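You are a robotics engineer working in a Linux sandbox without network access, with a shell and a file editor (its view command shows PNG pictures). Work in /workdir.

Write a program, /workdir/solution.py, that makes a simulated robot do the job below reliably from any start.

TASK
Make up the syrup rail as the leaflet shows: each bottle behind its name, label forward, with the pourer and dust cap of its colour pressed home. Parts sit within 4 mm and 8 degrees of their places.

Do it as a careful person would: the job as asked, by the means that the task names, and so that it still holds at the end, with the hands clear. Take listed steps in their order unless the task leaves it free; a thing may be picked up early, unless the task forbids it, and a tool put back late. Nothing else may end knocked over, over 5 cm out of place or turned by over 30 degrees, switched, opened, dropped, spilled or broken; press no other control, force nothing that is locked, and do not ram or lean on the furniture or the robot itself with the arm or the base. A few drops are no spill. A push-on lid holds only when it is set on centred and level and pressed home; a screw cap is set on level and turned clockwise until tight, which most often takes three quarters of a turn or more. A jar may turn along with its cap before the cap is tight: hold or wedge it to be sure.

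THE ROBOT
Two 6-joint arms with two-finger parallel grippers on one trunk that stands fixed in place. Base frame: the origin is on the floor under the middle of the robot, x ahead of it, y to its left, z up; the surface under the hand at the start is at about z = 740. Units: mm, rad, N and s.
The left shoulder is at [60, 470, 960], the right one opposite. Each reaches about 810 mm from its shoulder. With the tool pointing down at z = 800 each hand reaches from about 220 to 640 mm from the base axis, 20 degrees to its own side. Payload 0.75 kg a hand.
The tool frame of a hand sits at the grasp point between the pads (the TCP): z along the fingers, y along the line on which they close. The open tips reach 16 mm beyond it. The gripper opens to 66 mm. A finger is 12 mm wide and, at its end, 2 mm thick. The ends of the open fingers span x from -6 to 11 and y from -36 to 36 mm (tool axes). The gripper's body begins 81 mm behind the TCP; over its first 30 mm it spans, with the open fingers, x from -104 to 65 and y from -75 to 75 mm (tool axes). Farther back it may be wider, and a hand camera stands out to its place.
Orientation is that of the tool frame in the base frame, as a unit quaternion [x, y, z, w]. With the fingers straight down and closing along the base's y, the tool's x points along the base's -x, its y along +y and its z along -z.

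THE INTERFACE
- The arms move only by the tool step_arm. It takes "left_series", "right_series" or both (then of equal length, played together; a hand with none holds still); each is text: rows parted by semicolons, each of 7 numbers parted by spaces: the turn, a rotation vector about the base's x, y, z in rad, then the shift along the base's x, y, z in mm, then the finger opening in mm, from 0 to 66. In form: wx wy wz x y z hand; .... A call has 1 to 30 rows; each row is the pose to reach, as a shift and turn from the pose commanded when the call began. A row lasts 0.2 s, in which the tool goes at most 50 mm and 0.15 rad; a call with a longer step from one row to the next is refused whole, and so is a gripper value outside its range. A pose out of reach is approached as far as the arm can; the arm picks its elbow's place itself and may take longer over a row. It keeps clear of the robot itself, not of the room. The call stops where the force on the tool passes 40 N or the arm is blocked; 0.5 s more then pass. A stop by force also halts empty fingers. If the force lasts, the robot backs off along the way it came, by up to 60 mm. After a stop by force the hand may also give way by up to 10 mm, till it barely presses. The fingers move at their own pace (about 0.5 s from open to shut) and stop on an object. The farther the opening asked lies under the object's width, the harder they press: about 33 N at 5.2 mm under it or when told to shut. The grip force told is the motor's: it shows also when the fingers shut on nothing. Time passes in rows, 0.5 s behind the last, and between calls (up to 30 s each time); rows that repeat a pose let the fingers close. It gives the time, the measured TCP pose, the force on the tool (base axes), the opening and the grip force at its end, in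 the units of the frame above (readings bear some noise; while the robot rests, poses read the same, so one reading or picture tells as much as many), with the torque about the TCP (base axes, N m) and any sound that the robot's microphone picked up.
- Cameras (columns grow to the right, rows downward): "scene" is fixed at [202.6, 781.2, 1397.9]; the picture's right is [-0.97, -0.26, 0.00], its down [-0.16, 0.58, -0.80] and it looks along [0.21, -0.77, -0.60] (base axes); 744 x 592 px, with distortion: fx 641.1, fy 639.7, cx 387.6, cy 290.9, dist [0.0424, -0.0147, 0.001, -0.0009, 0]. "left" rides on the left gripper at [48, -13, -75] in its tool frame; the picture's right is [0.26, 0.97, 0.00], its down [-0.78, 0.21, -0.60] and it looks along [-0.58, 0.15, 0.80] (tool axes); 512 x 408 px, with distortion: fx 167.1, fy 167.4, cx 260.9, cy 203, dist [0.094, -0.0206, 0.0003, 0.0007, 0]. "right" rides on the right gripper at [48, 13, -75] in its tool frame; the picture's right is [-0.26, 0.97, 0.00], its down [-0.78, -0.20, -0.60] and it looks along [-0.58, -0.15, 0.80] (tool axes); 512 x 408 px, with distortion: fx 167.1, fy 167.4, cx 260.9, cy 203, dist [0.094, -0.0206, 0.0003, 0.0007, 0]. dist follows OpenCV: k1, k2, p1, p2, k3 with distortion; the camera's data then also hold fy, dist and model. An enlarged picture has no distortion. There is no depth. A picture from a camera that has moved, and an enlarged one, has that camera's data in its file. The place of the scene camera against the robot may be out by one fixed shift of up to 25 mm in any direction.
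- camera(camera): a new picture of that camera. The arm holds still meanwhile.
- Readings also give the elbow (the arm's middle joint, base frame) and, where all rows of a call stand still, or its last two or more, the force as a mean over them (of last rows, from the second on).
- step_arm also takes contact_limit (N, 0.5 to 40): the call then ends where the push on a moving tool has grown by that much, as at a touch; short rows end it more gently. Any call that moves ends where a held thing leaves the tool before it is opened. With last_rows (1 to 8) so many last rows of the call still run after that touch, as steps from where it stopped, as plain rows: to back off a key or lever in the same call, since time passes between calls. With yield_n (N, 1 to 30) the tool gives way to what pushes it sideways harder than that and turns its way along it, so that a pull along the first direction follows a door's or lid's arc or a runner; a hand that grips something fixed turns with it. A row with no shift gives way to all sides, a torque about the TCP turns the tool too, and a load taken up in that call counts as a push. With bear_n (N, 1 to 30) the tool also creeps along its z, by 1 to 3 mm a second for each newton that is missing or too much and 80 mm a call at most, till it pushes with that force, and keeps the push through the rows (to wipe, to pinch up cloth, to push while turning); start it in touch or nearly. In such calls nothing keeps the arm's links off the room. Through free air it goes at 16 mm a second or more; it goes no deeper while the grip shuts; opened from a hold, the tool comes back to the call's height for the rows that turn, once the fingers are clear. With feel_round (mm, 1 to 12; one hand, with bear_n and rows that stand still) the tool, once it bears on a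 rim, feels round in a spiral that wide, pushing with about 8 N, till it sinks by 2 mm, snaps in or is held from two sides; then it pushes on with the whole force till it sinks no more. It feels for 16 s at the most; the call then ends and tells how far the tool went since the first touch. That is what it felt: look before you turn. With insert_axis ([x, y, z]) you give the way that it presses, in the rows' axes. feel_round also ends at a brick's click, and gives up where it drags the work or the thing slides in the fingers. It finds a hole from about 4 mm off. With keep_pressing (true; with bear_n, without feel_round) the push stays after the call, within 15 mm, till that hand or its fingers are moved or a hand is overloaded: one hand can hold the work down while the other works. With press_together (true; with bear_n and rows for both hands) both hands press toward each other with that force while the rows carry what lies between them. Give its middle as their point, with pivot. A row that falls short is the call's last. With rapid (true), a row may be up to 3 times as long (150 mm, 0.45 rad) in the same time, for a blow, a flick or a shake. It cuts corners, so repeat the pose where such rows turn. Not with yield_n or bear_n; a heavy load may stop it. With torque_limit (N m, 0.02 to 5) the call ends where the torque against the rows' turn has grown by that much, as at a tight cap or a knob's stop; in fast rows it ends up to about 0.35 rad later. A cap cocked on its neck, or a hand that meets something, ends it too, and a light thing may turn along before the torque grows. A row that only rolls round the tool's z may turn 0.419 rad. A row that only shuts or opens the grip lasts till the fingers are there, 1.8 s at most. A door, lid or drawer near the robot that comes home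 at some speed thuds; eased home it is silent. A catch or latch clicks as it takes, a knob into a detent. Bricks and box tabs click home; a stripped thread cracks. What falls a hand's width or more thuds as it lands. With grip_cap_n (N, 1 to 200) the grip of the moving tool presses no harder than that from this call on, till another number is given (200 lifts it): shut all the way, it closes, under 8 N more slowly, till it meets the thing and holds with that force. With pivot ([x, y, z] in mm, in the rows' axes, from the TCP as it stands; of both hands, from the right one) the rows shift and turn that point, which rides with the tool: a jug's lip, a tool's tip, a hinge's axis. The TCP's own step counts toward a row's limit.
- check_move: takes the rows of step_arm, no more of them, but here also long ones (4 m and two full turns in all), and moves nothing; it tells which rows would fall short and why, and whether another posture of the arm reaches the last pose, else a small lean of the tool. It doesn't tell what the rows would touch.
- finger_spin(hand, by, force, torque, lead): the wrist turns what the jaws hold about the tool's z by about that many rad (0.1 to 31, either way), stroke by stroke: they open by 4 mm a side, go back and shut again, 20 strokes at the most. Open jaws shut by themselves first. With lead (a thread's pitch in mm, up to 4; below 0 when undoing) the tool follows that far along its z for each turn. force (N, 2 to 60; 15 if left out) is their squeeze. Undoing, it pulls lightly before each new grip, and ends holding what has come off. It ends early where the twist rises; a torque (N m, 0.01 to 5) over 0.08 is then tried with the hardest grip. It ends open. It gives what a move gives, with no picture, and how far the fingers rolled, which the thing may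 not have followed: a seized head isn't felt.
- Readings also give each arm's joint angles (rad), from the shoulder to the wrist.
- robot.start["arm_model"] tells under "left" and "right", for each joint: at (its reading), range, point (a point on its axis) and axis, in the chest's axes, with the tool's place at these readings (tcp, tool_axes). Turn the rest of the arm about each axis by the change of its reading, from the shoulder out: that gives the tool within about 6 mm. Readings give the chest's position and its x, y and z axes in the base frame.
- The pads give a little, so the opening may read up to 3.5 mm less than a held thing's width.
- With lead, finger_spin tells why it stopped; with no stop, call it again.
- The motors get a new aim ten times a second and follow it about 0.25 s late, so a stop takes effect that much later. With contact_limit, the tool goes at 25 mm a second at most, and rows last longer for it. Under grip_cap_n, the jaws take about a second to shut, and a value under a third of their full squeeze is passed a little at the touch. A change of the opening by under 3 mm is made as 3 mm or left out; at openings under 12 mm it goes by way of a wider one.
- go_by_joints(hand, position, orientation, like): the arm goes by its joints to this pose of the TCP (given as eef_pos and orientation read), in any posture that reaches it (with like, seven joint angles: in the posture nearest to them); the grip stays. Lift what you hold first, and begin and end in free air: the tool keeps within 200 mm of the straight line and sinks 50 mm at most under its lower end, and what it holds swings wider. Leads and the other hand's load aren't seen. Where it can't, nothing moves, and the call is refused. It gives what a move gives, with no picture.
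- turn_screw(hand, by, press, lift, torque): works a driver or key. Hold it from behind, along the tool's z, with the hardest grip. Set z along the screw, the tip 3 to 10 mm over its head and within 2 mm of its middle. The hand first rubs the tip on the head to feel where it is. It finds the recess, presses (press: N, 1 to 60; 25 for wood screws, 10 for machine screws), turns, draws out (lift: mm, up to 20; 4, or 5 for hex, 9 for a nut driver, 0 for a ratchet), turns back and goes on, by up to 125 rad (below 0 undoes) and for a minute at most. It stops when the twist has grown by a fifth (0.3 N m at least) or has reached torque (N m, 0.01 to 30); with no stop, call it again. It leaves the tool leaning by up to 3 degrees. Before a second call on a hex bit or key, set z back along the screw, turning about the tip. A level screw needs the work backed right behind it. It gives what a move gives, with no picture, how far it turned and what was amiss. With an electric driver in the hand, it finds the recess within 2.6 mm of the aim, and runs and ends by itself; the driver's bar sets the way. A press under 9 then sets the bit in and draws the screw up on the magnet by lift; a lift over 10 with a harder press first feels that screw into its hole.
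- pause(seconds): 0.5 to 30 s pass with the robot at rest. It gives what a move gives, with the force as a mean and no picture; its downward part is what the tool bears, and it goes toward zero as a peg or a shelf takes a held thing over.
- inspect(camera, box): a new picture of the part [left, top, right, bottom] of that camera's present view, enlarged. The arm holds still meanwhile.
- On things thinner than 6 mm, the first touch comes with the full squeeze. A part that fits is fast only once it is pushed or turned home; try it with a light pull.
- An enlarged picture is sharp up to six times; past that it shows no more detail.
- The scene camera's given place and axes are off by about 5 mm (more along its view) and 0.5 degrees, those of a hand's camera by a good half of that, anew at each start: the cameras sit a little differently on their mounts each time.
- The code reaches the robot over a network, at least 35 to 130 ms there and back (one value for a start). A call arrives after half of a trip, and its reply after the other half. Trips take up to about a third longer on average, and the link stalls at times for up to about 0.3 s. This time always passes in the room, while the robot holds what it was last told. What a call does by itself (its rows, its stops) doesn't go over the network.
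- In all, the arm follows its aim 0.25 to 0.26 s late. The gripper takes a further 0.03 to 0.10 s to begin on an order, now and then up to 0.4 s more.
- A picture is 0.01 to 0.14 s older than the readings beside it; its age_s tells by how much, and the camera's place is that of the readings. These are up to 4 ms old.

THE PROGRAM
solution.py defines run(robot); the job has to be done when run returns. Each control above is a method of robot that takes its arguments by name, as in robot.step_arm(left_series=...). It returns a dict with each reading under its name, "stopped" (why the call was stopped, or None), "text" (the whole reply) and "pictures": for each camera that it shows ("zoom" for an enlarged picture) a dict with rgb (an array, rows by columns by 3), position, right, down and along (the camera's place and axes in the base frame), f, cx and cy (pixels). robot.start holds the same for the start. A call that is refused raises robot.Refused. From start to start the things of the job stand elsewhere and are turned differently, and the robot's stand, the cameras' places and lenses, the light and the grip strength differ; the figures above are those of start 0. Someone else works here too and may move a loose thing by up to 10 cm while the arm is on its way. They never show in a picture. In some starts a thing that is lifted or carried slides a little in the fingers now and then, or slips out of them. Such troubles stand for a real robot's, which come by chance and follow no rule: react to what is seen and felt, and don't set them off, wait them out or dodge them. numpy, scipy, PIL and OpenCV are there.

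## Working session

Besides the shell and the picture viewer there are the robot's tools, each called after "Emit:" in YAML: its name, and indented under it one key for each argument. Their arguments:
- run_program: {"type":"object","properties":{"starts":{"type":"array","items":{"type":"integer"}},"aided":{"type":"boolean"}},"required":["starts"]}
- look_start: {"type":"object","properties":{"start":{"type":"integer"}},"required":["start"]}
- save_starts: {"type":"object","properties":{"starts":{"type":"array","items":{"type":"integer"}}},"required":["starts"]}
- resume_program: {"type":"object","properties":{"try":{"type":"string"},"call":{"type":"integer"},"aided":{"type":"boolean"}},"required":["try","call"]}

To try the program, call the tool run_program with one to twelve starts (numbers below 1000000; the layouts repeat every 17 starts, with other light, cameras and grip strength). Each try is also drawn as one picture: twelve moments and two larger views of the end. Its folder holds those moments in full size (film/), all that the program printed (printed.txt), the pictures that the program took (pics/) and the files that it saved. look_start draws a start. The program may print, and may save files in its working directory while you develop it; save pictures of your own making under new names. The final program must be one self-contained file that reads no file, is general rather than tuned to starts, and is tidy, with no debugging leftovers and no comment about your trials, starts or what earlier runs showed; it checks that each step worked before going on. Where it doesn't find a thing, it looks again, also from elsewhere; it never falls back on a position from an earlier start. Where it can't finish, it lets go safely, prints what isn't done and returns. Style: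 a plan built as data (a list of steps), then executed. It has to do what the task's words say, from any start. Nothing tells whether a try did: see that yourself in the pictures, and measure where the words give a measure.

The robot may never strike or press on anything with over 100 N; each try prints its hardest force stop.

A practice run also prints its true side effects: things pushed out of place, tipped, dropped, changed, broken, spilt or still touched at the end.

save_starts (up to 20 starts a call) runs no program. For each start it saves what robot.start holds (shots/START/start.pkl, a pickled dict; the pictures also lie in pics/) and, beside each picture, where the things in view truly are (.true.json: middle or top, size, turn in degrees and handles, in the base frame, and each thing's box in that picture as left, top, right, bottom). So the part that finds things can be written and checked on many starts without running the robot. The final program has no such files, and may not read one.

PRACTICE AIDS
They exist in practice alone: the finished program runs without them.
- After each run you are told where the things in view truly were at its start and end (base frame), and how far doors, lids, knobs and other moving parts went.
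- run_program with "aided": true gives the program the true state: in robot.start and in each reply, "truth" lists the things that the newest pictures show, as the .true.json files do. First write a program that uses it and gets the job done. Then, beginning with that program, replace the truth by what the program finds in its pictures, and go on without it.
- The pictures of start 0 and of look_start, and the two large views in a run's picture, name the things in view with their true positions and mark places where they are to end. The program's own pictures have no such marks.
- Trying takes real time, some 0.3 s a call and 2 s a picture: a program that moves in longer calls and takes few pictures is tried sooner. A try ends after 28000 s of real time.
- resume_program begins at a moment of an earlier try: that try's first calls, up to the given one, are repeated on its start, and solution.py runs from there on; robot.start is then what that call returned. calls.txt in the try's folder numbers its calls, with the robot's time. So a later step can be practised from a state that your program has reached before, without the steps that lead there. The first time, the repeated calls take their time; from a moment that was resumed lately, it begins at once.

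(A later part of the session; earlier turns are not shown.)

```bash
cd /workdir && cat src/h_work.py src/i_run.py
```

```text
# ---------------------------------------------------------------- handling parts

class Worker:
    """Takes parts to their places, one hold at a time."""

    def __init__(self, bench):
        self.bench = bench

    def stops(self, part):
        """Where a part may be set down on its way, with the cost of each place."""
        bench, kind = self.bench, part.kind
        spots = FIELD[::3, ::3][bench.top[::3, ::3] > 18 + kind.shape.r.max()] + UP * TABLE
        spots = spots[norm(spots[:, :2]) < 720]
        space = bench.space("left", part)
        room = np.min([space.distance(spots + UP * z) for z in (10, kind.shape.length)], 0) - kind.shape.r.max()
        ends = np.array([part.pose[:2, 3], part.home.pose[:2, 3]])
        tolls = (norm(spots[:, None, :2] - ends).sum(1) - norm(ends[0] - ends[1])) / 250 + np.maximum(50 - room, 0) / 25
        tolls += np.maximum(70 - on_field(bench.top, spots), 0) / 25
        order = []
        for k in np.argsort(tolls):
            if room[k] > 16 and len(order) < 80 and (norm(spots[order] - spots[k]) > 34).all():
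                order.append(k)
        stops = [(place, 1.0) for place in bench.vacant(kind, part)]
        if kind is not POURERS:
            stops += [(kind.standing(spots[k]), tolls[k]) for k in order]
        if kind is POURERS or (kind is CAPS and not part.upright):
            roomy = [k for k in order if room[k] > 15 + kind.shape.length / 2][:36:3]
            stops += [(kind.lying(spots[k], yaw), 2 + tolls[k]) for n, k in enumerate(roomy) for yaw in HEADINGS[n % 2::2]]
        return stops

    def itinerary(self, part, direct=False):
        base = part.home.base if part.kind is POURERS else None
        return Itinerary(part, {hand: self.bench.space(hand, part, base) for hand in HANDS}, [] if direct else self.stops(part))

    def choose(self, parts):
        """The itinerary of the part to take next; wells that both arms reach stay free to the last."""
        ways = []
        for part in sorted(parts, key=lambda part: -abs(part.home.pose[1, 3]) if part.kind is BOTTLES else self.itinerary(part, True).cost):
            ways.append(self.itinerary(part))
            if ways[-1].cost < 13:
                break
        return min(ways, key=lambda way: way.cost)

    def measure(self, arm, thing, pose, search, spread, sunk=-1.0, without=(), axes=np.eye(3), points=None):
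        """Fits a thing in a close picture, about a pose; things before it and those in without are left out."""
        probe = Thing("", thing.shape, pose)
        view = arm.look(probe.envelope(4 + search) if points is None else points)
        before = [other for other in self.bench.parts if other is not thing and other.pose is not None and other not in without and (
            not isinstance(thing, Part) or (other is not thing.home.base and other.home.base is not thing
                                            and norm(other.middle - view.eye) < norm(probe.middle - view.eye)))]
        fit = Fit(view, thing.shape, pose, spread, thing.colour, search, view.hidden(before + list(without), 1.5), sunk, axes)
        return fit

    def resting(self, arm, part, search):
        """Measures anew a part that stands or lies."""
        spread = (6, 6, 3, 0.015, 0.015, 0.001 if part.upright else 0.15)
        fit = self.measure(arm, part, part.pose, search, spread, part.place.sunk)
        note("rest", part.name, round(fit.match, 2), round(fit.seen, 2), (fit.pose[:3, 3] - part.pose[:3, 3]).round(1), fit=fit)
        if fit.match < 0.55 or fit.seen < 0.25:
            part.sure = False
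            raise Trouble(f"the {part.name} is not where it was")
        part.pose = fit.pose
        self.label(part, fit)

    def label(self, part, fit):
        """Turns a bottle's pose to its label, where this picture tells that better than the earlier ones."""
        if part.kind is BOTTLES and part.upright:
            amount, yaw, doubt = read_label([fit], part.colour)
            note("label", round(amount), np.degrees([wrap(yaw - heading(part.pose[:3, 0])), doubt, part.doubt]).round(1))
            if amount > 3 and doubt < max(part.doubt, 0.04):
                part.pose = frame(part.pose[:3, 3], swing(UP, part.pose[:3, 2]) @ turn(2, yaw))
                part.doubt = doubt

    def in_hand(self, arm, part, held, grip):
        """Measures how a part lies in the fingers."""
        if abs(arm.gap - grip.width + 1.4) > 4:
            raise Trouble(f"the {part.name} is no longer held")
        for search in (5, 16):
            fit = self.measure(arm, part, arm.tool @ held, search, (4, 1, 4, 0.02, 0.15, 0.02), axes=arm.tool[:3, :3])
            note("held", part.name, round(fit.match, 2), round(fit.seen, 2), apply(inverse(arm.tool) @ fit.pose, UP * grip.height).round(1),
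                 np.degrees(rotvec((inverse(arm.tool) @ fit.pose @ inverse(held))[:3, :3])).round(1), fit=fit)
            if fit.match > 0.55:
                break
        if fit.match > 0.4:
            part.pose = fit.pose
            self.label(part, fit)
        else:
            part.pose = arm.tool @ held
        return inverse(arm.tool) @ part.pose

    def reach_for(self, arm, part, way):
        """Comes up to a part, looking as it goes, and closes on it; gives the part's pose in the tool's frame."""
        bench, held, hand = self.bench, way.held, arm.hand
        standoff = backed(part.pose @ inverse(held), STANDOFF)
        rise = UP * max(940 - standoff[2, 3], 30)
        arm.opening = way.grip.opening
        for overlook in (shifted(standoff, rise), backed(shifted(standoff, rise / 2), 70), backed(standoff, 70), standoff):
            if overlook is standoff or bench.free(arm, solve(hand, overlook)):
                bench.travel(arm, solve(hand, overlook))
                break
        bench.glance(arm)
        bench.travel(arm, solve(hand, standoff))
        tool = part.pose @ inverse(held)
        for search, back, within in ((12, 22, None), (4, 0, 1.0)):
            self.resting(arm, part, search)
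            tool = placing(part.pose, held, tool, False)
            arm.move(backed(tool, back), within)
        held = inverse(arm.tool) @ part.pose
        gap = arm.grip(0)
        note("grip", part.name, hand, way.grip.pitch, gap, (arm.tool[:3, 3] - tool[:3, 3]).round(1))
        if abs(gap - way.grip.width + 1.4) > 3:
            part.sure = False
            raise Trouble(f"the {part.name} was missed")
        return held

    def target(self, arm, part, place, search):
        """Measures the rail, block, bottle or pourer that a held part is to go into; gives the pose in it."""
        base = place.base
        if isinstance(base, Part):
            mouth = apply(base.pose, UP * base.shape.length)
            points = mouth + np.array(list(itertools.product((-24, 24), (-24, 24), (-50, 12))))
            fit = self.measure(arm, base, base.pose, search, (4, 4, 2, 0.01, 0.01, 0.001), base.place.sunk, [part], points=points)
        else:
            fit = self.measure(arm, base, base.pose, search, (5, 0.015), -np.inf, [part])
        note("target", base.name, round(fit.match, 2), round(fit.seen, 2), (place.on(fit.pose)[:3, 3] - place.pose[:3, 3]).round(1), fit=fit)
        if fit.match < 0.45 or fit.found < 25:
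            raise Trouble(f"the {base.name} is not where it was")
        if isinstance(base, Part):
            base.pose = fit.pose
        return place.on(fit.pose)

    def bring(self, arm, part, held, grip, place, pose):
        """Carries a part over its place and lets it down into it; gives the tool's pose once it is home."""
        bench, keyed = self.bench, place is part.home and part.kind is BOTTLES
        tool = pose @ inverse(held)
        hover = shifted(tool, UP * (place.sink + LIFT))
        if place.base is not None and not isinstance(place.base, Part):
            ahead = unit((tool[:3, 3] - (tool @ arm.mount)[:3, 3]) * [1, 1, 0])
            short = solve(arm.hand, shifted(hover, UP * 5 - 60 * ahead))
            balls = np.vstack([hand_balls(arm.hand, arm.gap), part_balls(part.shape, held)])
            clear = usable(short) and bench.space(arm.hand, part).room(short[None], balls)[0] > 10
            bench.travel(arm, short if clear else solve(arm.hand, hover), part, held)
            part.pose = arm.tool @ held
            pose = self.target(arm, part, place, 8) @ inverse(place.pose) @ pose
            hover = shifted(pose @ inverse(held), UP * (place.sink + LIFT))
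        bench.travel(arm, solve(arm.hand, hover), part, held)
        for nudge in ((0, 0), (0, 0), (1.8, 0), (-1.8, 0), (0, 1.8), (0, -1.8)):
            held = self.in_hand(arm, part, held, grip)
            for above, search in ((7, 7), (3, 2.5))[not isinstance(place.base, Part):]:
                if isinstance(place.base, Part):
                    part.pose = arm.tool @ held
                    pose = self.target(arm, part, place, search)
                tool = shifted(placing(pose, held, tool, keyed), turn(2, heading(tool[:3, 1]) + np.pi / 2) @ np.r_[nudge, 0])
                arm.move(shifted(tool, UP * (place.sink + above + 2 * (part.kind is BOTTLES))), 0.7 if place.sink else 2)
            if self.enter(arm, place, tool):
                return tool
            arm.move(shifted(tool, UP * (place.sink + LIFT)))
        raise Trouble(f"the {part.name} does not go into its place")

    def enter(self, arm, place, tool):
        """Lowers a held part, first by a little to feel that it enters."""
        if place.sink:
            arm.move(shifted(tool, UP * (place.sink - 7)), pace=4, free=False)
            if arm.tool[2, 3] - tool[2, 3] > place.sink - 4:
                arm.bear(shifted(tool, UP * (place.sink - 5)), (3, 5, 5, 5))
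            note("enter", (arm.tool[:3, 3] - tool[:3, 3] - UP * place.sink).round(1), arm.force)
            if arm.tool[2, 3] - tool[2, 3] > place.sink - 3.5:
                return False
        arm.move(shifted(tool, -UP * (0 if isinstance(place.base, Part) else 2.5)), pace=5, free=False)
        note("down", (arm.tool[:3, 3] - tool[:3, 3]).round(1), arm.force)
        return True

    def press(self, arm, part, tool):
        """Pushes a part home with a growing force, short of the arm's own stop, and eases off again."""
        for force in part.kind.push * np.array([0.4, 0.65, 0.85, 1.0]):
            stopped = arm.bear(shifted(tool, UP * (arm.tool[2, 3] - tool[2, 3] - 0.5)), force + np.array([-4, -1, 0, 0]))
            note("press", round(force), (arm.tool[:3, 3] - tool[:3, 3]).round(1), arm.force, stopped or "")
            if stopped or norm(arm.force) > 34:
                break
        if not stopped:
            arm.bear(arm.tool, (15, 7, 2, 0))

    def let_go(self, arm, grip):
        arm.load = 0.0
        tool = arm.tool
        arm.grip(grip.opening)
        arm.move(backed(tool, STANDOFF), free=False)

    def check(self, arm, part):
        """Looks whether a part that was let go at its home sits there as it should."""
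        home, base = part.home, part.home.base
        if part.kind is BOTTLES:
            self.resting(arm, part, 6)
            for side in (0.6, -0.6):
                if part.doubt > 0.05:
                    self.resting(self.bench.face(part.middle, heading(part.pose[:3, 0]) + side, 170, [part, base]) or arm, part, 8)
            miss, turned = norm(part.pose[:3, 3] - home.pose[:3, 3]), wrap(heading(part.pose[:3, 0]) - heading(home.pose[:3, 0]))
            note("check", round(miss, 1), round(np.degrees(turned), 1), round(np.degrees(part.doubt), 1))
            return miss < 9 and abs(turned) < 0.075 and part.doubt < 0.1
        view = arm.look(np.vstack([part.envelope(6), apply(base.pose, ring(8) * 27 + UP * (base.shape.length - 50))]))
        under = Fit(view, base.shape, base.pose, (4, 4, 2, 0.01, 0.01, 0.001), base.colour, 5, view.hidden([part], 1), base.place.sunk)
        pose = home.on(under.pose)
        fit = Fit(view, part.shape, pose, (0.1, 0.1, 5, 0.01, 0.01, 0.001), part.colour, 5, False, home.sunk)
        note("check", round(under.match, 2), round(fit.match, 2), (fit.pose[:3, 3] - pose[:3, 3]).round(1), fit=fit, fits=[under])
        if fit.match < 0.5:
            self.resting(arm, part, 14)
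            return False
        part.pose = fit.pose
        return fit.pose[2, 3] - pose[2, 3] < 1.6

    def leg(self, part, way):
        """One hold: takes the part and sets it down at the best place that this hold reaches."""
        arm, grip, origin = self.bench.arms[way.hand], way.grip, part.place
        held = self.reach_for(arm, part, way)
        place, tool, failed = part.home, arm.tool, []
        if origin is not part.home or part.kind is BOTTLES:
            arm.load = part.kind.weight
            arm.move(shifted(arm.tool, UP * (origin.sink + LIFT)))
            while True:
                held = self.in_hand(arm, part, held, grip)
                stop = way.next_stop(held, failed)
                if stop is None or len(failed) > 2:
                    raise Trouble(f"no place was found for the {part.name}")
                place, pose = stop
                note("stop", "home" if place is part.home else place.base.name if place.base else "table", pose[:3, 3].round(), pose[2, 2].round())
                try:
                    tool = self.bring(arm, part, held, grip, place, pose)
                    break
                except Trouble as trouble:
                    print(trouble)
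                    failed.append(place)
                    arm.move(shifted(arm.tool, UP * 15))
        if place is part.home and part.kind.push:
            self.press(arm, part, tool)
        part.rest(place, arm.tool @ held)
        self.let_go(arm, grip)
        if place is part.home:
            part.seated = self.check(arm, part)
        else:
            self.resting(arm, part, 8)

    def recover(self):
        """After a trouble: sets down what a hand still holds, opens it and draws it back."""
        for arm in self.bench.arms.values():
            if arm.opening == 0:
                arm.load = 0.0
                arm.grip(min(arm.gap + 16, 66))
                arm.move(backed(arm.tool, STANDOFF), free=False)

    def seat_all(self, kind):
        """Seats the five parts of a kind, the easiest first."""
        tries, part = {part: 0 for part in self.bench.parts if part.kind is kind}, None
        while not all(other.seated for other in tries):
            self.bench.locate()
            waiting = [other for other in tries if not other.seated and tries[other] < 10]
            if not waiting:
                raise Trouble(f"a {kind.name} could not be seated")
            way = self.choose([part] if part in waiting else waiting)
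            part = way.part
            tries[part] += 1
            note("LEG", part.name, way.hand, way.grip.pitch, round(way.cost, 1))
            if np.isinf(way.cost):
                part = None
                continue
            try:
                self.leg(part, way)
            except Trouble as trouble:
                print(trouble)
                note("TROUBLE", trouble)
                if self.bench.arms[way.hand].opening == 0:
                    part.sure = False
                self.recover()

    def finish(self):
        for arm in self.bench.arms.values():
            self.bench.park(arm)

# ---------------------------------------------------------------- the job

def run(robot):
    bench = Bench(robot)
    worker = Worker(bench)
    plan = [("find the rail and measure the arms", bench.start, ()),
            ("find the parts", bench.locate, ()),
            ("stand each bottle behind its name", worker.seat_all, (BOTTLES,)),
            ("press the pourers into the bottles", worker.seat_all, (POURERS,)),
            ("press the dust caps onto the pourers", worker.seat_all, (CAPS,)),
            ("take the hands clear", worker.finish, ())]
    for k, (name, step, arguments) in enumerate(plan):
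        try:
            step(*arguments)
        except Trouble as trouble:
            print(f"Stopped, because {trouble}. Not done:", "; ".join(name for name, _, _ in plan[k:]))
            return
        note("Done:", name)
```

```bash
cd /workdir && cat src/a_kin.py src/b_shapes.py src/b_things.py
```

```text
import itertools

import cv2
import numpy as np
from scipy.optimize import least_squares
from scipy.sparse.csgraph import dijkstra
from scipy.spatial.transform import Rotation

# ---------------------------------------------------------------- geometry

UP = np.array([0.0, 0.0, 1.0])
HANDS = ("left", "right")
SIDE = {"left": -1.0, "right": 1.0}
SHOULDER = {"left": np.array([60.0, 470.0, 960.0]), "right": np.array([60.0, -470.0, 960.0])}
UPPER_ARM, UPPER_BEND, FOREARM, HAND = 305.85, 0.19595, 300.0, 199.9
JOINT_LOW = np.array([-1.5, -1.2, 0.4, -2.92, 0.17, -2.92])
JOINT_HIGH = np.array([1.7, 1.16, 2.7, 2.92, 2.1, 2.92])
FLANGE = np.array([[0.0, 0.0, 1.0], [0.0, 1.0, 0.0], [-1.0, 0.0, 0.0]])


def norm(v):
    return np.linalg.norm(v, axis=-1)


def unit(v):
    v = np.asarray(v, float)
    return v / np.maximum(norm(v), 1e-12)[..., None]


def wrap(angle):
    return (angle + np.pi) % (2 * np.pi) - np.pi


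def heading(v):
    return np.arctan2(v[..., 1], v[..., 0])


def level(angle):
    """The level unit vector with this heading."""
    return np.stack([np.cos(angle), np.sin(angle), np.zeros_like(angle)], -1)


def turn(axis, angle):
    """Rotation matrices about the x, y or z axis (0, 1, 2)."""
    angle = np.asarray(angle, float)
    i, j = (axis + 1) % 3, (axis + 2) % 3
    m = np.zeros(angle.shape + (3, 3))
    m[..., axis, axis] = 1
    m[..., i, i] = m[..., j, j] = np.cos(angle)
    m[..., j, i] = np.sin(angle)
    m[..., i, j] = -m[..., j, i]
    return m


def rot(vector):
    return Rotation.from_rotvec(vector).as_matrix()


def rotvec(matrix):
    return Rotation.from_matrix(matrix).as_rotvec()


def swing(a, b):
    """The shortest rotation that takes direction a to direction b."""
    c = np.cross(a, b)
    return rot(unit(c) * np.arctan2(norm(c), np.dot(a, b)))


def frame(position, axes=np.eye(3)):
    position, axes = np.asarray(position, float), np.asarray(axes, float)
    m = np.zeros(np.broadcast_shapes(position.shape[:-1], axes.shape[:-2]) + (4, 4))
    m[..., :3, :3], m[..., :3, 3], m[..., 3, 3] = axes, position, 1
    return m


def inverse(m):
    axes = np.swapaxes(m[..., :3, :3], -1, -2)
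    return frame(-(axes @ m[..., :3, 3:])[..., 0], axes)


def apply(m, points):
    return np.asarray(points, float) @ np.swapaxes(m[..., :3, :3], -1, -2) + (
        m[..., None, :3, 3] if m.ndim > 2 else m[:3, 3])


def shifted(m, by):
    return frame(m[..., :3, 3] + by, m[..., :3, :3])


def between(a, b, shares):
    """Poses on the straight way from a to b."""
    shares = np.asarray(shares, float)[:, None]
    spin = rotvec(b[:3, :3] @ a[:3, :3].T)
    return frame(a[:3, 3] + shares * (b[:3, 3] - a[:3, 3]), rot(shares * spin) @ a[:3, :3])


def tool_axes(yaw, tilt):
    """Fingers leaning by tilt from straight down toward the heading yaw, closing level."""
    return turn(2, yaw) @ turn(1, np.pi / 2 - np.asarray(tilt)) @ FLANGE


def chain(hand, q):
    """Tool pose, and a point on and the direction of each joint axis."""
    q, s = np.asarray(q, float), SIDE[hand]
    waist = turn(2, s * q[..., 0])
    elbow = SHOULDER[hand] + (waist @ turn(1, q[..., 1] + UPPER_BEND))[..., 2] * UPPER_ARM
    forearm = waist @ turn(1, q[..., 1] + q[..., 2] - np.pi / 2)
    wrist = elbow + forearm[..., 0] * FOREARM
    rolled = forearm @ turn(0, s * q[..., 3])
    flange = rolled @ turn(1, q[..., 4]) @ turn(0, s * q[..., 5])
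    base = np.broadcast_to(SHOULDER[hand], elbow.shape)
    points = np.stack([base, base, elbow, wrist, wrist, wrist], -2)
    axes = np.stack([s * waist[..., 2], waist[..., 1], waist[..., 1], s * forearm[..., 0],
                     rolled[..., 1], s * flange[..., 0]], -2)
    return frame(wrist + flange[..., 0] * HAND, flange @ FLANGE), points, axes


def forward(hand, q):
    return chain(hand, q)[0]


def levers(hand, q, point, direction):
    """Torque at each joint, in N m for each newton along direction at point."""
    _, points, axes = chain(hand, q)
    arms = np.asarray(point)[..., None, :] - points
    return (np.cross(arms, np.asarray(direction)[..., None, :]) * axes).sum(-1) / 1000


def solve(hand, tool):
    """Joint angles for tool poses, with the elbow up and the wrist bent forward; NaN out of reach."""
    s = SIDE[hand]
    d = tool[..., :3, 3] - HAND * tool[..., :3, 2] - SHOULDER[hand]
    span = norm(d)
    with np.errstate(invalid="ignore"):
        lift = np.arccos((UPPER_ARM ** 2 + span ** 2 - FOREARM ** 2) / (2 * UPPER_ARM * span))
        bend = np.arccos((span ** 2 - UPPER_ARM ** 2 - FOREARM ** 2) / (2 * UPPER_ARM * FOREARM))
    q1 = np.arctan2(norm(d[..., :2]), d[..., 2]) - lift - UPPER_BEND
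    q2 = bend + UPPER_BEND
    forearm = turn(2, heading(d)) @ turn(1, q1 + q2 - np.pi / 2)
    m = np.swapaxes(forearm, -1, -2) @ tool[..., :3, :3] @ FLANGE.T
    return np.stack([s * heading(d), q1, q2, s * np.arctan2(m[..., 1, 0], -m[..., 2, 0]),
                     np.arccos(np.clip(m[..., 0, 0], -1, 1)), s * np.arctan2(m[..., 0, 1], m[..., 0, 2])], -1)


def usable(q, spare=0.0):
    """Whether postures keep off the joints' ends, a stretched elbow and a straight wrist."""
    return ((q > JOINT_LOW + spare) & (q < JOINT_HIGH - spare)).all(-1)

# ---------------------------------------------------------------- shapes

TABLE = 740.0
DARK, TINT, STEEL, BRASS, HOLE = range(5)


class Outline:
    """Points on the edges of a thing, the way along and out of each edge, and what it bounds."""

    def __init__(self):
        self.rows = [np.zeros((0, 10))]

    def add(self, points, along, out, look):
        points = np.atleast_2d(points)
        columns = [np.broadcast_to(v, points.shape) for v in (points, along, out)]
        self.rows.append(np.column_stack(columns + [np.full(len(points), look)]))

    def line(self, a, b, out, look, step):
        a, b = np.asarray(a, float), np.asarray(b, float)
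        n = max(1, int(norm(b - a) / step))
        self.add(a + (np.arange(n)[:, None] + 0.5) / n * (b - a), unit(b - a), out, look)

    def table(self):
        return np.vstack(self.rows)


def ring(n):
    return level((np.arange(n) + 0.5) * 2 * np.pi / n)


class Turned:
    """A round part: rows of height, radius and the look of the wall up to the next row."""

    def __init__(self, rows, step, rods):
        self.z, self.r, self.look = np.array(rows, float).T
        self.step, self.length, self.rods = step, self.z[-1], rods
        self.normals = unit(np.c_[np.diff(self.z), -np.diff(self.r)])
        self.walls = np.flatnonzero(np.diff(self.z) > 0)
        self.middle = UP * self.length / 2

    def hulls(self, look=None):
        return [np.vstack([ring(16) * self.r[k] + UP * self.z[k] for k in (i, i + 1)])
                for i in self.walls if look in (None, self.look[i])]

    def outline(self, eye):
        edges, z, r = Outline(), self.z, self.r
        for i in self.walls:
            radial, axial = self.normals[i]
            cosine = (r[i] - axial / radial * (eye[2] - z[i])) / max(norm(eye[:2]), 1e-6)
            for side in (-1, 1) if abs(cosine) < 1 else ():
                e = level(heading(eye) + side * np.arccos(cosine))
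                edges.line(e * r[i] + UP * z[i], e * r[i + 1] + UP * z[i + 1],
                           e * radial + UP * axial, self.look[i], self.step)
        for i in range(1, len(z) - 1):
            e = ring(max(1, int(2 * np.pi * r[i] / self.step)))
            points = e * r[i] + UP * z[i]
            a, b = (e * radial + UP * axial for radial, axial in self.normals[i - 1:i + 1])
            turning = ((eye - points) * a).sum(1) * ((eye - points) * b).sum(1) < 0
            edges.add(points[turning], np.cross(UP, e[turning]), unit(a + b)[turning], self.look[i])
        rows = edges.table()
        return rows[~self.hides(eye, rows[:, :3], rows[:, 9])]

    def hides(self, eye, points, looks):
        """Which points lie behind the part, or before a wall of their own look."""
        i, d = self.walls, (points - eye)[:, None]
        slope = np.diff(self.r)[i] / np.diff(self.z)[i]
        dz = np.where(np.abs(d[..., 2]) < 1e-6, 1e-6, d[..., 2])
        ends = np.sort([(self.z[k] - eye[2]) / dz for k in (i, i + 1)], 0)
        low, high = ends[0], np.minimum(ends[1], np.where(looks[:, None] == self.look[i], 9, 1))
        r0, dr = self.r[i] + slope * (eye[2] - self.z[i]), slope * dz
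        bend = (d[..., :2] ** 2).sum(-1) - dr ** 2
        nearest = (r0 * dr - d[..., :2] @ eye[:2]) / np.where(np.abs(bend) < 1e-6, 1e-6, bend)
        t = np.stack([low, high, np.clip(nearest, low, high)])
        depth = (r0 + dr * t - norm(eye[:2] + t[..., None] * d[..., :2])).max(0)
        return ((depth > 0.1) & (low < high)).any(1)


class Holder:
    """A dark bar with a row of five holes along its x; the origin is the middle of its top."""

    def __init__(self, size, pitch, radius, depth, plate=None):
        self.size, self.radius, self.depth, self.plate = np.array(size, float), radius, depth, plate
        self.holes = np.outer(np.arange(-2, 3), [pitch, 0, 0])
        self.middle = -UP * size[2] / 2

    def hulls(self, look=None):
        return [self.middle + self.size * np.array(list(itertools.product((-0.5, 0.5), repeat=3)))]

    def outline(self, eye):
        edges, axes, half = Outline(), np.eye(3), self.size / 2
        for i, j, k in ((0, 1, 2), (1, 2, 0), (2, 0, 1)):
            for a, b in itertools.product((axes[j], -axes[j]), (axes[k], -axes[k])):
                middle = self.middle + (a + b) * half
                if ((eye - middle) @ a > 0) != ((eye - middle) @ b > 0):
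                    out = b if (eye - middle) @ a > 0 else a
                    wider = (a + b) * [1, 1, 0] * (middle[2] < 1 - self.size[2] and bool(self.plate))
                    edges.line(middle + wider - axes[i] * half, middle + wider + axes[i] * half,
                               out, DARK, 4)
        if self.plate and eye[1] < -self.size[1]:
            width, top, bottom = self.plate
            y = -half[1] - 0.3
            edges.line([-width, y, top], [width, y, top], UP, BRASS, 4)
            edges.line([-width, y, bottom], [width, y, bottom], -UP, BRASS, 4)
        e = ring(int(1.4 * self.radius))
        for hole in self.holes:
            edges.add(hole + e * self.radius, np.cross(UP, e), e, HOLE)
        return edges.table()


class Fingers:
    """Both fingers at one opening, in the tool's frame."""

    middle = np.zeros(3)

    def __init__(self, gap):
        self.gap = gap

    def sides(self, points):
        return [(np.array(points, float) + [0, self.gap / 2, 0]) * [1, s, 1] for s in (-1, 1)]

    def hulls(self, look=None):
        cuts = [[(x, y, z) for x in xs for y in ys] for z, xs, ys in (
            (16.2, (-2.7, 7.7), (-0.2, 2.2)), (-20, (-16, 14.5), (3.4, 19.2)), (-52, (-31, 28), (6.6, 30)),
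            (-84, (-31, 20), (0, 36)))]
        return [hull for a, b in zip(cuts, cuts[1:]) for hull in self.sides(a + b)]

    def outline(self, eye):
        edges = Outline()
        for a, b, c, d, e in self.sides([(7.45, 0, 16), (-2.45, 0, 16), (-15.65, 3.65, -20),
                                         (7.45, 2, 16), (14.2, 18.85, -20)]):
            edges.line(a, b, UP, DARK, 0.5)
            edges.line(b, c, [-1, 0, 0], DARK, 1.2)
            edges.line(d, e, [0, np.sign(e[1]), 0], DARK, 1.2)
        return edges.table()


class Leaflet:
    """A leaning board; the origin is the middle of its foot, and z runs up its face."""

    size = np.array([420.0, 6.0, 324.0])
    middle = np.array([0.0, 3.0, 162.0])
    lean = frame(0 * UP, turn(0, -0.63))
    hulls = Holder.hulls


RAIL = Holder((380, 76, 32), 74, 25.5, 22, plate=(182, -6, -25.8))
BLOCK = Holder((250, 48, 18), 50, 9, 13)
LEAFLET = Leaflet()
BOTTLE = Turned([(0, 0, DARK), (0, 22.8, DARK), (3, 25, DARK), (90, 25, DARK), (101, 21.9, DARK),
                 (110, 15.9, DARK), (117, 12, DARK), (133.5, 12, DARK), (133.5, 13.2, DARK),
                 (140, 13.2, DARK), (140, 0, DARK)], 2.0, [(0, 104, 25), (104, 140, 13.5)])
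POURER = Turned([(0, 0, DARK), (0, 6, DARK), (5, 7.5, DARK), (6.5, 8.4, DARK), (20, 8.4, TINT), (20, 13.35, TINT),
                 (31.2, 13.35, TINT), (34, 5, STEEL), (34, 4.5, STEEL), (50, 4.5, STEEL), (68, 3, STEEL),
                 (68, 0, STEEL)], 0.8, [(0, 20, 9), (20, 34, 13.5), (34, 68, 4.5)])
CAP = Turned([(0, 0, TINT), (0, 9, TINT), (3, 9, TINT), (3.8, 7.8, TINT), (29, 7, TINT),
              (32, 5.07, TINT), (32, 0, TINT)], 0.8, [(0, 32, 8.5)])

# ---------------------------------------------------------------- things

SYRUPS = {"green": "mint", "yellow": "honey", "red": "berry", "purple": "violet", "blue": "orgeat"}
LABEL_SPAN = np.radians(70)


class Grip:
    """Where on a part's axis the pads close, how far the hand leans from that axis, and how near its tips."""

    def __init__(self, height, pitch, deep, width, cost):
        self.height, self.pitch, self.width, self.cost = height, pitch, width, cost
        self.opening = min(width + 16, 66)
        self.tool = frame(UP * height, tool_axes(0.0, pitch)) @ frame([-1 - deep / 8, 0, -deep])


class Kind:
    """A sort of part: the height and tilt at which it lies, its weight, the push that seats it, its grips."""

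    def __init__(self, name, shape, lies, weight, push, grips):
        self.name, self.shape, self.lies = name, shape, lies
        self.weight, self.push, self.grips = weight, push, [Grip(*grip) for grip in grips]

    def standing(self, spot):
        return Place(frame(np.r_[spot[:2], TABLE]))

    def lying(self, spot, yaw):
        height, tilt = self.lies
        return Place(frame(np.r_[spot[:2], TABLE + height], turn(2, yaw) @ turn(1, tilt)) @ frame(-self.shape.middle))


BOTTLES = Kind("bottle", BOTTLE, (25, np.pi / 2), 2.5, 0,
               [(135, pitch, 0, 26.4, cost) for pitch, cost in ((0.5, 0), (0.3, 0.4), (0.75, 0.3), (0, 1.2), (-0.5, 2))]
               + [(78, pitch, 0, 50, 6) for pitch in (1.1, 1.35, 1.57, -1.35, -1.57)])
POURERS = Kind("pourer", POURER, (13.4, np.pi / 2), 0.1, 30,
               [(29, pitch, 8, 26.7, cost) for pitch, cost in (
                   (0.5, 0), (0.25, 0.2), (0, 0.5), (0.75, 0.1), (0.95, 0.3), (1.2, 0.6), (1.57, 1.2),
                   (-0.4, 2.5), (-0.95, 2.5), (-1.25, 2), (-1.57, 2))])
CAPS = Kind("dust cap", CAP, (8.2, 1.62), 0.03, 28,
            [(16, pitch, 8, 15, cost) for pitch, cost in ((0.5, 0), (0.25, 0.1), (0, 0.4), (0.75, 0.1), (-0.4, 2.5))]
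            + [(16, pitch, 11.5, 15, cost) for pitch, cost in (
                (0.9, 0.6), (1.05, 0.6), (1.3, 0.8), (1.57, 1.2), (-0.95, 2.5), (-1.25, 2), (-1.57, 2))])


class Thing:
    """Something on the table. It is found when its pose is known, and sure as long as it is seen there."""

    colour = None

    def __init__(self, name, shape, pose=None):
        self.name, self.shape, self.pose, self.sure = name, shape, pose, False

    @property
    def middle(self):
        return apply(self.pose, self.shape.middle)

    def envelope(self, rim):
        points = apply(self.pose, np.vstack(self.shape.hulls()))
        return points + unit(points - self.middle) * rim


class Place:
    """Where a part can rest: on the table, or in a base, in whose frame its pose then is.

    The part goes in by sink, and what lies under its own height sunk is hidden there.
    """

    def __init__(self, local, base=None, sink=0.0, sunk=-1.0):
        self.local, self.base, self.sink, self.sunk = local, base, sink, sunk

    @property
    def pose(self):
        return self.local if self.base is None else self.on(self.base.pose)

    def on(self, base_pose):
        """The upright pose under the mouth of a base that stands so."""
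        pose = base_pose @ self.local
        return frame(apply(pose, UP * self.sink) - UP * self.sink, turn(2, heading(pose[:3, 0])))


class Part(Thing):
    """A bottle, pourer or cap. A bottle's x points at the middle of its label, to within doubt."""

    def __init__(self, kind, colour, home):
        super().__init__(f"{SYRUPS[colour] if kind is BOTTLES else colour} {kind.name}", kind.shape)
        self.kind, self.colour, self.home = kind, colour, home
        self.place, self.doubt, self.seated = None, np.pi, False

    @property
    def upright(self):
        return self.pose[2, 2] > 0.9

    def rest(self, place, pose):
        self.place, self.pose, self.sure = place, pose, True
```

```bash
cd /workdir && cat src/c_view.py src/d_arm.py
```

```text
# ---------------------------------------------------------------- pictures

HUES = {"green": 2.15, "yellow": 0.82, "red": -0.02, "purple": -1.55, "blue": -2.48}
PALEST = {"green": 0.05, "yellow": 0.12, "red": 0.17, "purple": 0.05, "blue": 0.05}
CHROMA = np.float32([[1, -0.5, -0.5], [0, 0.866, -0.866], [0, 0, 0]])


def chroma(rgb, hue):
    return rgb @ np.float32(level(hue) @ CHROMA)


def tinted(rgb, colour):
    along, across = chroma(rgb, HUES[colour]), chroma(rgb, HUES[colour] + np.pi / 2)
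    return (along > np.maximum(PALEST[colour], 0.22 * rgb.max(-1))) & (np.abs(across) < 0.3 * along)


def darkness(rgb):
    return np.clip((0.58 - rgb.min(-1)) / 0.15, -1, 1)


def creaminess(rgb):
    return np.clip(chroma(rgb, HUES["yellow"]) / (rgb.max(-1) + 0.01) / 0.08, -1, 2) * (rgb.min(-1) > 0.45)


def camera_pose(picture):
    u, _, v = np.linalg.svd(np.array([picture[k] for k in ("right", "down", "along")], float).T)
    return frame(picture["position"], u @ v)


class View:
    """A picture in shares of the table's white, with its camera's pose and what blocks its sight."""

    def __init__(self, picture, pose, white):
        self.rgb = cv2.GaussianBlur(picture["rgb"] / np.float32(white), (0, 0), 0.7)
        self.pose, self.size = pose, np.array(self.rgb.shape[1::-1])
        self.focal = np.array([picture["f"], picture.get("fy", picture["f"])])
        self.centre = np.array([picture["cx"], picture["cy"]])
        self.lens = picture.get("dist")
        self.blind = np.zeros(self.rgb.shape[:2], bool)

    @property
    def eye(self):
        return self.pose[:3, 3]

    def bent(self, x, y):
        if self.lens is None:
            return np.stack([x, y], -1)
        k1, k2, p1, p2, k3 = self.lens
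        r2 = np.minimum(x * x + y * y, 3.6)
        gain = 1 + r2 * (k1 + r2 * (k2 + r2 * k3))
        return np.stack([x * gain + 2 * p1 * x * y + p2 * (r2 + 2 * x * x),
                         y * gain + 2 * p2 * x * y + p1 * (r2 + 2 * y * y)], -1)

    def pixels(self, points):
        local = (np.asarray(points, float) - self.eye) @ self.pose[:3, :3]
        depth = np.maximum(local[..., 2], 1e-2)
        return self.bent(local[..., 0] / depth, local[..., 1] / depth) * self.focal + self.centre

    def rays(self, pixels):
        flat = wanted = (np.asarray(pixels, float) - self.centre) / self.focal
        for _ in range(10):
            flat = flat + 0.85 * (wanted - self.bent(flat[..., 0], flat[..., 1]))
        return unit(np.insert(flat, 2, 1.0, axis=-1) @ self.pose[:3, :3].T)

    def ground(self, pixels, height):
        rays = self.rays(pixels)
        return self.eye + rays * ((height - self.eye[2]) / np.minimum(rays[..., 2:], -1e-3))

    def at(self, image, pixels):
        """The nearest values of an image, zero outside it."""
        index = np.clip(pixels + 0.5, 0, self.size - 1).astype(int)
        within = (pixels > 1).all(-1) & (pixels < self.size - 2).all(-1)
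        values = image[index[..., 1], index[..., 0]]
        return values * within.reshape(within.shape + (1,) * (image.ndim - 2))

    def paint(self, shape, pose, look=None, grow=0):
        mask = np.zeros(self.rgb.shape[:2], np.uint8)
        for hull in shape.hulls(look):
            points = apply(pose, hull)
            if self.lens is not None and len(points) < 20:
                shares = np.linspace(0, 1, 6)[:, None, None, None]
                points = (points[:, None] * shares + points * (1 - shares)).reshape(-1, 3)
            points = points[(points - self.eye) @ self.pose[:3, 2] > 3]
            if len(points) > 2:
                corners = cv2.convexHull((np.clip(self.pixels(points), -4e3, 4e3) * 8).astype(np.int32))
                cv2.fillConvexPoly(mask, corners, 1, shift=3)
                if grow:
                    cv2.polylines(mask, [corners], True, 1, 2 * grow, shift=3)
        return mask > 0

    def hidden(self, things, grow=2):
        """Where the fingers or any of these things lie in the picture, with a rim of grow mm."""
        return np.any([self.blind] + [self.paint(thing.shape, thing.pose, grow=int(1 + grow * self.scale(thing.middle)))
                                      for thing in things], 0)

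    def scale(self, point):
        """Pixels for each mm at a point."""
        return self.focal[0] / max(norm(point - self.eye), 60)

    def faces(self, point):
        return unit(point - self.eye) @ self.pose[:3, 2] > 0.4

    def likeness(self, look, colour):
        """An image that is higher on what has this look than beside it."""
        if look == TINT:
            return chroma(self.rgb, HUES[colour])
        if look == BRASS:
            return chroma(self.rgb, HUES["yellow"]) * 2
        return self.rgb.min(2) * (-4 if look == HOLE else -1)

    def trace(self, shape, pose, sunk=-np.inf):
        """The outline above the height sunk: points in the room and in the picture, normals and looks."""
        rows = shape.outline(apply(inverse(pose), self.eye))
        rows = rows[rows[:, 2] > sunk]
        points = apply(pose, rows[:, :3])
        pixels = self.pixels(points)
        along, out = (self.pixels(points + 0.1 * rows[:, k:k + 3] @ pose[:3, :3].T) - pixels
                      for k in (3, 6))
        normals = unit(along[:, ::-1] * [1, -1])
        normals *= np.where((normals * out).sum(1) < 0, -1, 1)[:, None]
        return points, pixels, normals, rows[:, 9].astype(int)


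class Fit:
    """A shape laid onto the edges in a picture, by a search about a guess and then by least squares.

    spread: how far the shift (mm) and the turn (rad) may lie from the guess, along the given axes.
    """

    def __init__(self, view, shape, guess, spread, colour=None, search=0.0, blind=False, sunk=-np.inf, axes=np.eye(3)):
        self.view, self.shape, self.pose, self.guess, self.sunk = view, shape, guess, guess, sunk
        self.open = ~(view.blind | blind)
        axes = np.kron(np.eye(2), axes)
        self.prior = axes / np.repeat(spread, 6 // len(spread)) ** 2 @ axes.T
        self.images = {look: view.likeness(look, colour) for look in set(view.trace(shape, guess)[3])}
        self.found = self.seen = self.match = 0.0
        self.weight = self.prior
        sight = apply(guess, shape.middle) - view.eye
        self.slack = max(1.2, 0.25 * view.scale(view.eye + sight))
        if not view.faces(view.eye + sight):
            return
        reach = 2.5 * self.search(sight, search / norm(sight)) if search else 0.0
        for length in np.geomspace(max(reach, 4 * self.slack), 1.6 * self.slack, 6):
            self.settle(length)

    def search(self, sight, angle):
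        """Tries turns about the eye and other distances; gives the step between tries in pixels."""
        view, best = self.view, -1.0
        span = norm(view.pixels(view.eye + sight + unit(np.cross(sight, view.pose[:3, 1])) * norm(sight) * angle)
                    - view.pixels(view.eye + sight))
        count = int(np.clip(span / 1.5, 2, 12))
        step = span / count
        slopes = np.zeros((5,) + view.rgb.shape[:2] + (2,), np.float32)
        for look, image in self.images.items():
            soft = cv2.GaussianBlur(image, (0, 0), max(0.5 * step, 0.7)) * max(step, 1.5)
            slopes[look] = -np.stack(np.gradient(soft)[::-1], -1) * self.open[..., None]
        across = unit(np.cross(sight, view.pose[:3, 1]))
        steps = np.linspace(-angle, angle, 2 * count + 1)
        turns = rot((steps[:, None, None] * across + steps[:, None] * np.cross(unit(sight), across)).reshape(-1, 3))
        rolls = (0,) if self.prior[5, 5] > 1000 or isinstance(self.shape, Turned) else (-0.06, -0.03, 0, 0.03, 0.06)
        middle = view.eye + sight
        for roll, farther in itertools.product(rolls, np.clip(angle, 0, 0.06) * np.array([0, -0.7, 0.7])):
            pose = frame(middle + sight * farther, rot(unit(sight) * roll)) @ shifted(self.guess, -middle)
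            points, _, normals, looks = (a[::max(1, len(a) // 120)] for a in view.trace(self.shape, pose, self.sunk))
            pixels = view.pixels(view.eye + (points - view.eye) @ np.swapaxes(turns, 1, 2))
            index = np.clip(pixels + 0.5, 0, view.size - 1).astype(int)
            strength = (slopes[looks, index[..., 1], index[..., 0]] * normals).sum(-1)
            strength = np.where(looks == STEEL, np.abs(strength), np.maximum(strength, 0))
            scores = (strength / (strength + 0.08) * view.at(self.open, pixels)).sum(1) / max(len(points), 1)
            if scores.max() > best:
                best = scores.max()
                self.pose = frame(view.eye, turns[scores.argmax()]) @ shifted(pose, -view.eye)
        return step

    def settle(self, length):
        """Finds each edge within length pixels of the outline and moves the shape to them."""
        view = self.view
        points, pixels, normals, looks = view.trace(self.shape, self.pose, self.sunk)
        shown = view.at(self.open, pixels + normals * 2) & view.at(self.open, pixels - normals * 2)
        self.seen = shown.sum() / max(len(shown), 1)
        if shown.sum() < 8:
            self.found = self.match = 0.0
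            return
        points, pixels, normals, looks = (a[shown] for a in (points, pixels, normals, looks))
        steps = np.arange(-length - 1.5, length + 1.6, 0.5)
        strength = np.zeros((len(points), len(steps) - 4))
        for aside in (-1.5, 0, 1.5):
            grid = np.float32((pixels + aside * normals[:, ::-1] * [1, -1])[:, None] + steps[:, None] * normals[:, None])
            for look, image in self.images.items():
                values = cv2.remap(image, grid[..., 0], grid[..., 1], cv2.INTER_LINEAR, borderMode=cv2.BORDER_REPLICATE)
                strength += (values[:, :-4] - values[:, 4:]) / 3 * (looks == look)[:, None]
        strength, steps = np.where((looks == STEEL)[:, None], np.abs(strength), strength), steps[2:-2]
        peak = np.clip((strength * np.exp(-0.5 * (steps / length) ** 2)).argmax(1), 1, len(steps) - 2)
        a, b, c = (strength[np.arange(len(peak)), peak + k] for k in (-1, 0, 1))
        misses = steps[peak] + 0.5 * np.clip(0.5 * (a - c) / np.minimum(a - 2 * b + c, -1e-6), -1, 1)
        trust = (np.maximum(b, 0) / (np.maximum(b, 0) + 0.04)) ** 2 * (b + 0.1 * np.abs(b) >= np.maximum(a, c))
        slopes = np.stack([((view.pixels(points + 0.01 * e) - pixels) * normals).sum(1) * 100 for e in np.eye(3)], 1)
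        middle = apply(self.pose, self.shape.middle)
        slopes = np.c_[slopes, np.cross(points - middle, slopes)]
        off = np.r_[middle - apply(self.guess, self.shape.middle), rotvec(self.pose[:3, :3] @ self.guess[:3, :3].T)]
        change = np.zeros(6)
        for _ in range(6):
            weights = trust / (1 + ((misses - slopes @ change) / (length / 2.5)) ** 2) ** 2
            self.weight = (slopes.T * weights) @ slopes + self.prior
            change = np.linalg.solve(self.weight, (slopes.T * weights) @ misses - self.prior @ off)
        self.pose = frame(middle + change[:3], rot(change[3:])) @ shifted(self.pose, -middle)
        self.found = float(((trust > 0.25) & (np.abs(misses - slopes @ change) < self.slack)).sum())
        self.match = self.found / len(points)
        self.last = points, pixels, normals, looks, misses - slopes @ change, trust

# ---------------------------------------------------------------- arms

STIFFNESS = np.array([200.0, 265.0, 227.0, 55.0, 115.0, 10.0])


class Trouble(Exception):
    """A step that did not go as it should."""


def straight(hand, start, goal):
    """Joint angles along the straight way between two tool poses."""
    count = int(max(norm(goal[:3, 3] - start[:3, 3]) / 15, norm(rotvec(goal[:3, :3] @ start[:3, :3].T)) / 0.1)) + 1
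    path = solve(hand, between(start, goal, np.arange(count + 1) / count))
    if not usable(path[1:], -0.06).all() or np.abs(np.diff(path, axis=0)).max() > 1:
        raise Trouble("the straight way is out of reach")
    return path[1:]


class Arm:
    """One arm with its camera. Angles and poses are true ones: readings plus measured offsets."""

    def __init__(self, robot, hand):
        self.robot, self.hand, self.offsets = robot, hand, np.zeros(6)
        self.opening, self.load, self.cast = 66.0, 0.0, np.ones(3)
        self.read(robot.start)
        self.aim = self.reading + self.lead(self.reading, 0)
        self.wide = robot.start["pictures"][hand]
        self.mount = inverse(self.tool) @ camera_pose(self.wide)

    @property
    def joints(self):
        return self.reading + self.offsets

    @property
    def tool(self):
        return forward(self.hand, self.joints)

    def read(self, reply):
        """Takes the joint angles from a reply, sharpened by its finer reading of the tool."""
        hand = self.hand
        q = np.delete(reply[hand + "_joint angles"], 2).astype(float)
        tool, points, axes = chain(hand, q)
        turned = Rotation.from_quat(reply[hand + "_orientation"]).as_matrix() @ tool[:3, :3].T
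        slopes = np.c_[np.cross(axes, tool[:3, 3] - points) / 0.12, axes / 0.0008].T
        miss = np.r_[(reply[hand + "_eef_pos"] - tool[:3, 3]) / 0.12, rotvec(turned) / 0.0008]
        self.reading = q + np.linalg.solve(slopes.T @ slopes + np.eye(6) / 0.0006 ** 2, slopes.T @ miss)
        self.gap, self.force = reply[hand + "_finger_gap"], np.array(reply[hand + "_force"], float)
        self.reply = reply

    def lead(self, q, direction, push=0.0):
        """How far the command has to lie ahead of each joint: for weight, friction and a push down."""
        tool, points, _ = chain(self.hand, q)
        wrist = levers(self.hand, q, points[..., 3, :], -UP)
        hand = levers(self.hand, q, tool[..., :3, 3], -UP) - wrist
        sag = wrist * [0, 0.048, 0.023, 0, 0, 0] + hand * [0, 0.008, 0.010, 0.04, 0.019, 0]
        friction = np.array([2.2, 8.3, 7.3, 2.2, 4.4, 2.2]) / 1000 + np.abs(wrist) * [0, 0.022, 0, 0, 0, 0]
        return friction * direction - sag + (wrist + hand) * (push - self.load) / STIFFNESS

    def rows_between(self, a, b, length, angle):
        tools = forward(self.hand, a + np.linspace(0, 1, 9)[:, None] * (b - a))
        shift = norm(np.diff(tools[:, :3, 3], axis=0)).max()
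        spin = norm(rotvec(tools[1:, :3, :3] @ np.swapaxes(tools[:-1, :3, :3], 1, 2))).max()
        n = int(max(8 * shift / length, 8 * spin / angle, np.abs(b - a).max() / 0.2)) + 1
        return a + np.arange(1, n + 1)[:, None] / n * (b - a)

    def send(self, commands, **options):
        """Plays joint commands as rows of step_arm; gives the reason if they were stopped."""
        commands = np.vstack([self.rows_between(a, b, 47, 0.14)
                              for a, b in zip(np.vstack([self.aim, commands]), commands)])
        for first in range(0, len(commands), 30):
            part = commands[first:first + 30]
            origin, tools = forward(self.hand, self.aim), forward(self.hand, part)
            rows = np.c_[rotvec(tools[:, :3, :3] @ origin[:3, :3].T), tools[:, :3, 3] - origin[:3, 3],
                         np.full(len(part), self.opening)]
            series = ";".join(" ".join(f"{v:.5f}" for v in row) for row in rows)
            self.read(self.robot.step_arm(**{self.hand + "_series": series}, **options))
            self.aim = part[-1]
            if self.reply["stopped"] or np.abs(self.reading - self.aim).max() > 0.2:
                self.aim = self.reading
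                return self.reply["stopped"] or "it fell short"
        return None

    def follow(self, path, pace=32.0, free=True, **options):
        """Goes through a list of joint angles at about pace mm a row, and rests there."""
        start, commands = self.reading, []
        path = np.vstack([start, np.asarray(path) - self.offsets])
        for a, b in zip(path, path[1:]):
            direction = np.clip((b - a) / 0.0015, -1, 1)
            rows = self.rows_between(a, b, pace, min(pace / 290, 0.11))
            commands.append(rows + self.lead(rows, direction))
        last = commands[-1][-1]
        stopped = self.send(np.vstack(commands + [last, last, b + self.lead(b, 0)]), **options)
        if stopped:
            raise Trouble(f"the {self.hand} arm stopped: {stopped}")
        if free:
            moved = (np.abs(self.reading - start) > 0.002) & (np.abs(direction) == 1)
            self.aim = self.aim + 0.4 * moved * (self.reading - b)

    def bear(self, goal, forces):
        """Aims at a pose while pushing straight down with one force after the other."""
        q = solve(self.hand, goal) - self.offsets
        direction = np.sign(solve(self.hand, shifted(goal, -UP)) - self.offsets - q)
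        return self.send([q + self.lead(q, direction, force) for force in forces])

    def move(self, goal, within=None, pace=16.0, **options):
        """Goes straight to a pose; with within, it corrects until it is that near."""
        for _ in range(4 if within else 1):
            self.follow(straight(self.hand, self.tool, goal), pace, **options)
            if not within or norm(self.tool[:3, 3] - goal[:3, 3]) < within:
                break

    def grip(self, opening, **options):
        self.opening = opening
        self.send(np.tile(self.aim, (3, 1)), **options)
        return self.gap

    def look(self, points=None):
        """A picture from the hand, enlarged to hold the given points if there are any."""
        pose = self.tool @ self.mount
        if points is None:
            picture = self.robot.camera(camera=self.hand)["pictures"][self.hand]
        else:
            wide = View(self.wide, pose, 1)
            pixels = np.clip(wide.pixels(points), 0, wide.size)
            low, high = pixels.min(0), pixels.max(0)
            half = wide.size * np.clip(((high - low) / wide.size).max(), 1 / 6, 0.98) / 2
            middle = np.clip((low + high) / 2, half, wide.size - half)
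            box = [int(round(v)) for v in np.r_[middle - half, middle + half]]
            picture = self.robot.inspect(camera=self.hand, box=box)["pictures"]["zoom"]
        self.picture = picture
        bright = np.percentile((picture["rgb"][::4, ::4] / self.cast).min(2), 90)
        view = View(picture, pose, self.cast * max(bright, 130))
        view.blind = view.paint(Fingers(self.gap), self.tool, grow=int(3 + view.focal[0] / 150))
        return view

    def balance(self):
        """Takes the camera's colour cast from the white table."""
        view = self.look()
        pixels = view.pixels(FIELD[30:110:2, 80:250:2] + UP * TABLE)
        colours = view.at(view.rgb, pixels)[view.at(~view.blind, pixels)]
        white = self.cast * np.median(colours[colours.min(1) >= np.median(colours.min(1))], 0)
        self.cast = white / white.mean()

    def find_fingers(self):
        """How well the fingers' edges were found, and where they say that the camera sits."""
        fingers = Fingers(self.gap)
        view = self.look(apply(self.tool, np.vstack(fingers.sides([(14, 14, -8), (-14, 0, -8), (0, 0, 30)]))))
        view.blind[:] = False
        fit = Fit(view, fingers, self.tool, (6, 0.0003), search=8)
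        return fit.match, inverse(fit.pose) @ view.pose


def calibrate(arms, sightings, rail):
    """Joint offsets, camera tilts and the rail's pose that best explain the rail's sightings."""

    def unpack(x):
        return (frame(rail[:3, 3] + [x[0], x[1], 0], turn(2, x[2]) @ rail[:3, :3]),
                dict(zip(HANDS, x[3:].reshape(2, 9))))

    def misses(x):
        pose, errors = unpack(x)
        result = [x[3:] / np.tile([0.01, 0.01, 0.01, 0.03, 0.03, 0.04, 0.005, 0.005, 0.005], 2), x[:3] / [300, 300, 1]]
        for hand, reading, seen, root in sightings:
            camera = forward(hand, reading + errors[hand][:6]) @ frame(0 * UP, rot(errors[hand][6:])) @ arms[hand].mount
            found = camera @ seen
            result.append(root @ np.r_[apply(found, RAIL.middle) - apply(pose, RAIL.middle), rotvec(found[:3, :3] @ pose[:3, :3].T)])
        return np.concatenate(result)

    x = least_squares(misses, np.zeros(21), loss="soft_l1", x_scale=np.r_[1, 1, [0.003] * 19]).x
    return unpack(x)


def sighting(hand, reading, fit):
    """What calibrate needs of a fit of the rail: its doubt includes the play in the arm."""
    lever = np.cross(np.eye(3), apply(fit.pose, RAIL.middle) - fit.view.eye).T
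    play = np.block([[np.eye(3) * 0.7, lever * 0.006], [np.zeros((3, 3)), np.eye(3) * 0.006]])
    doubt = np.linalg.inv(fit.weight) + play @ play.T
    return hand, reading, inverse(fit.view.pose) @ fit.pose, np.linalg.inv(np.linalg.cholesky(doubt))
```

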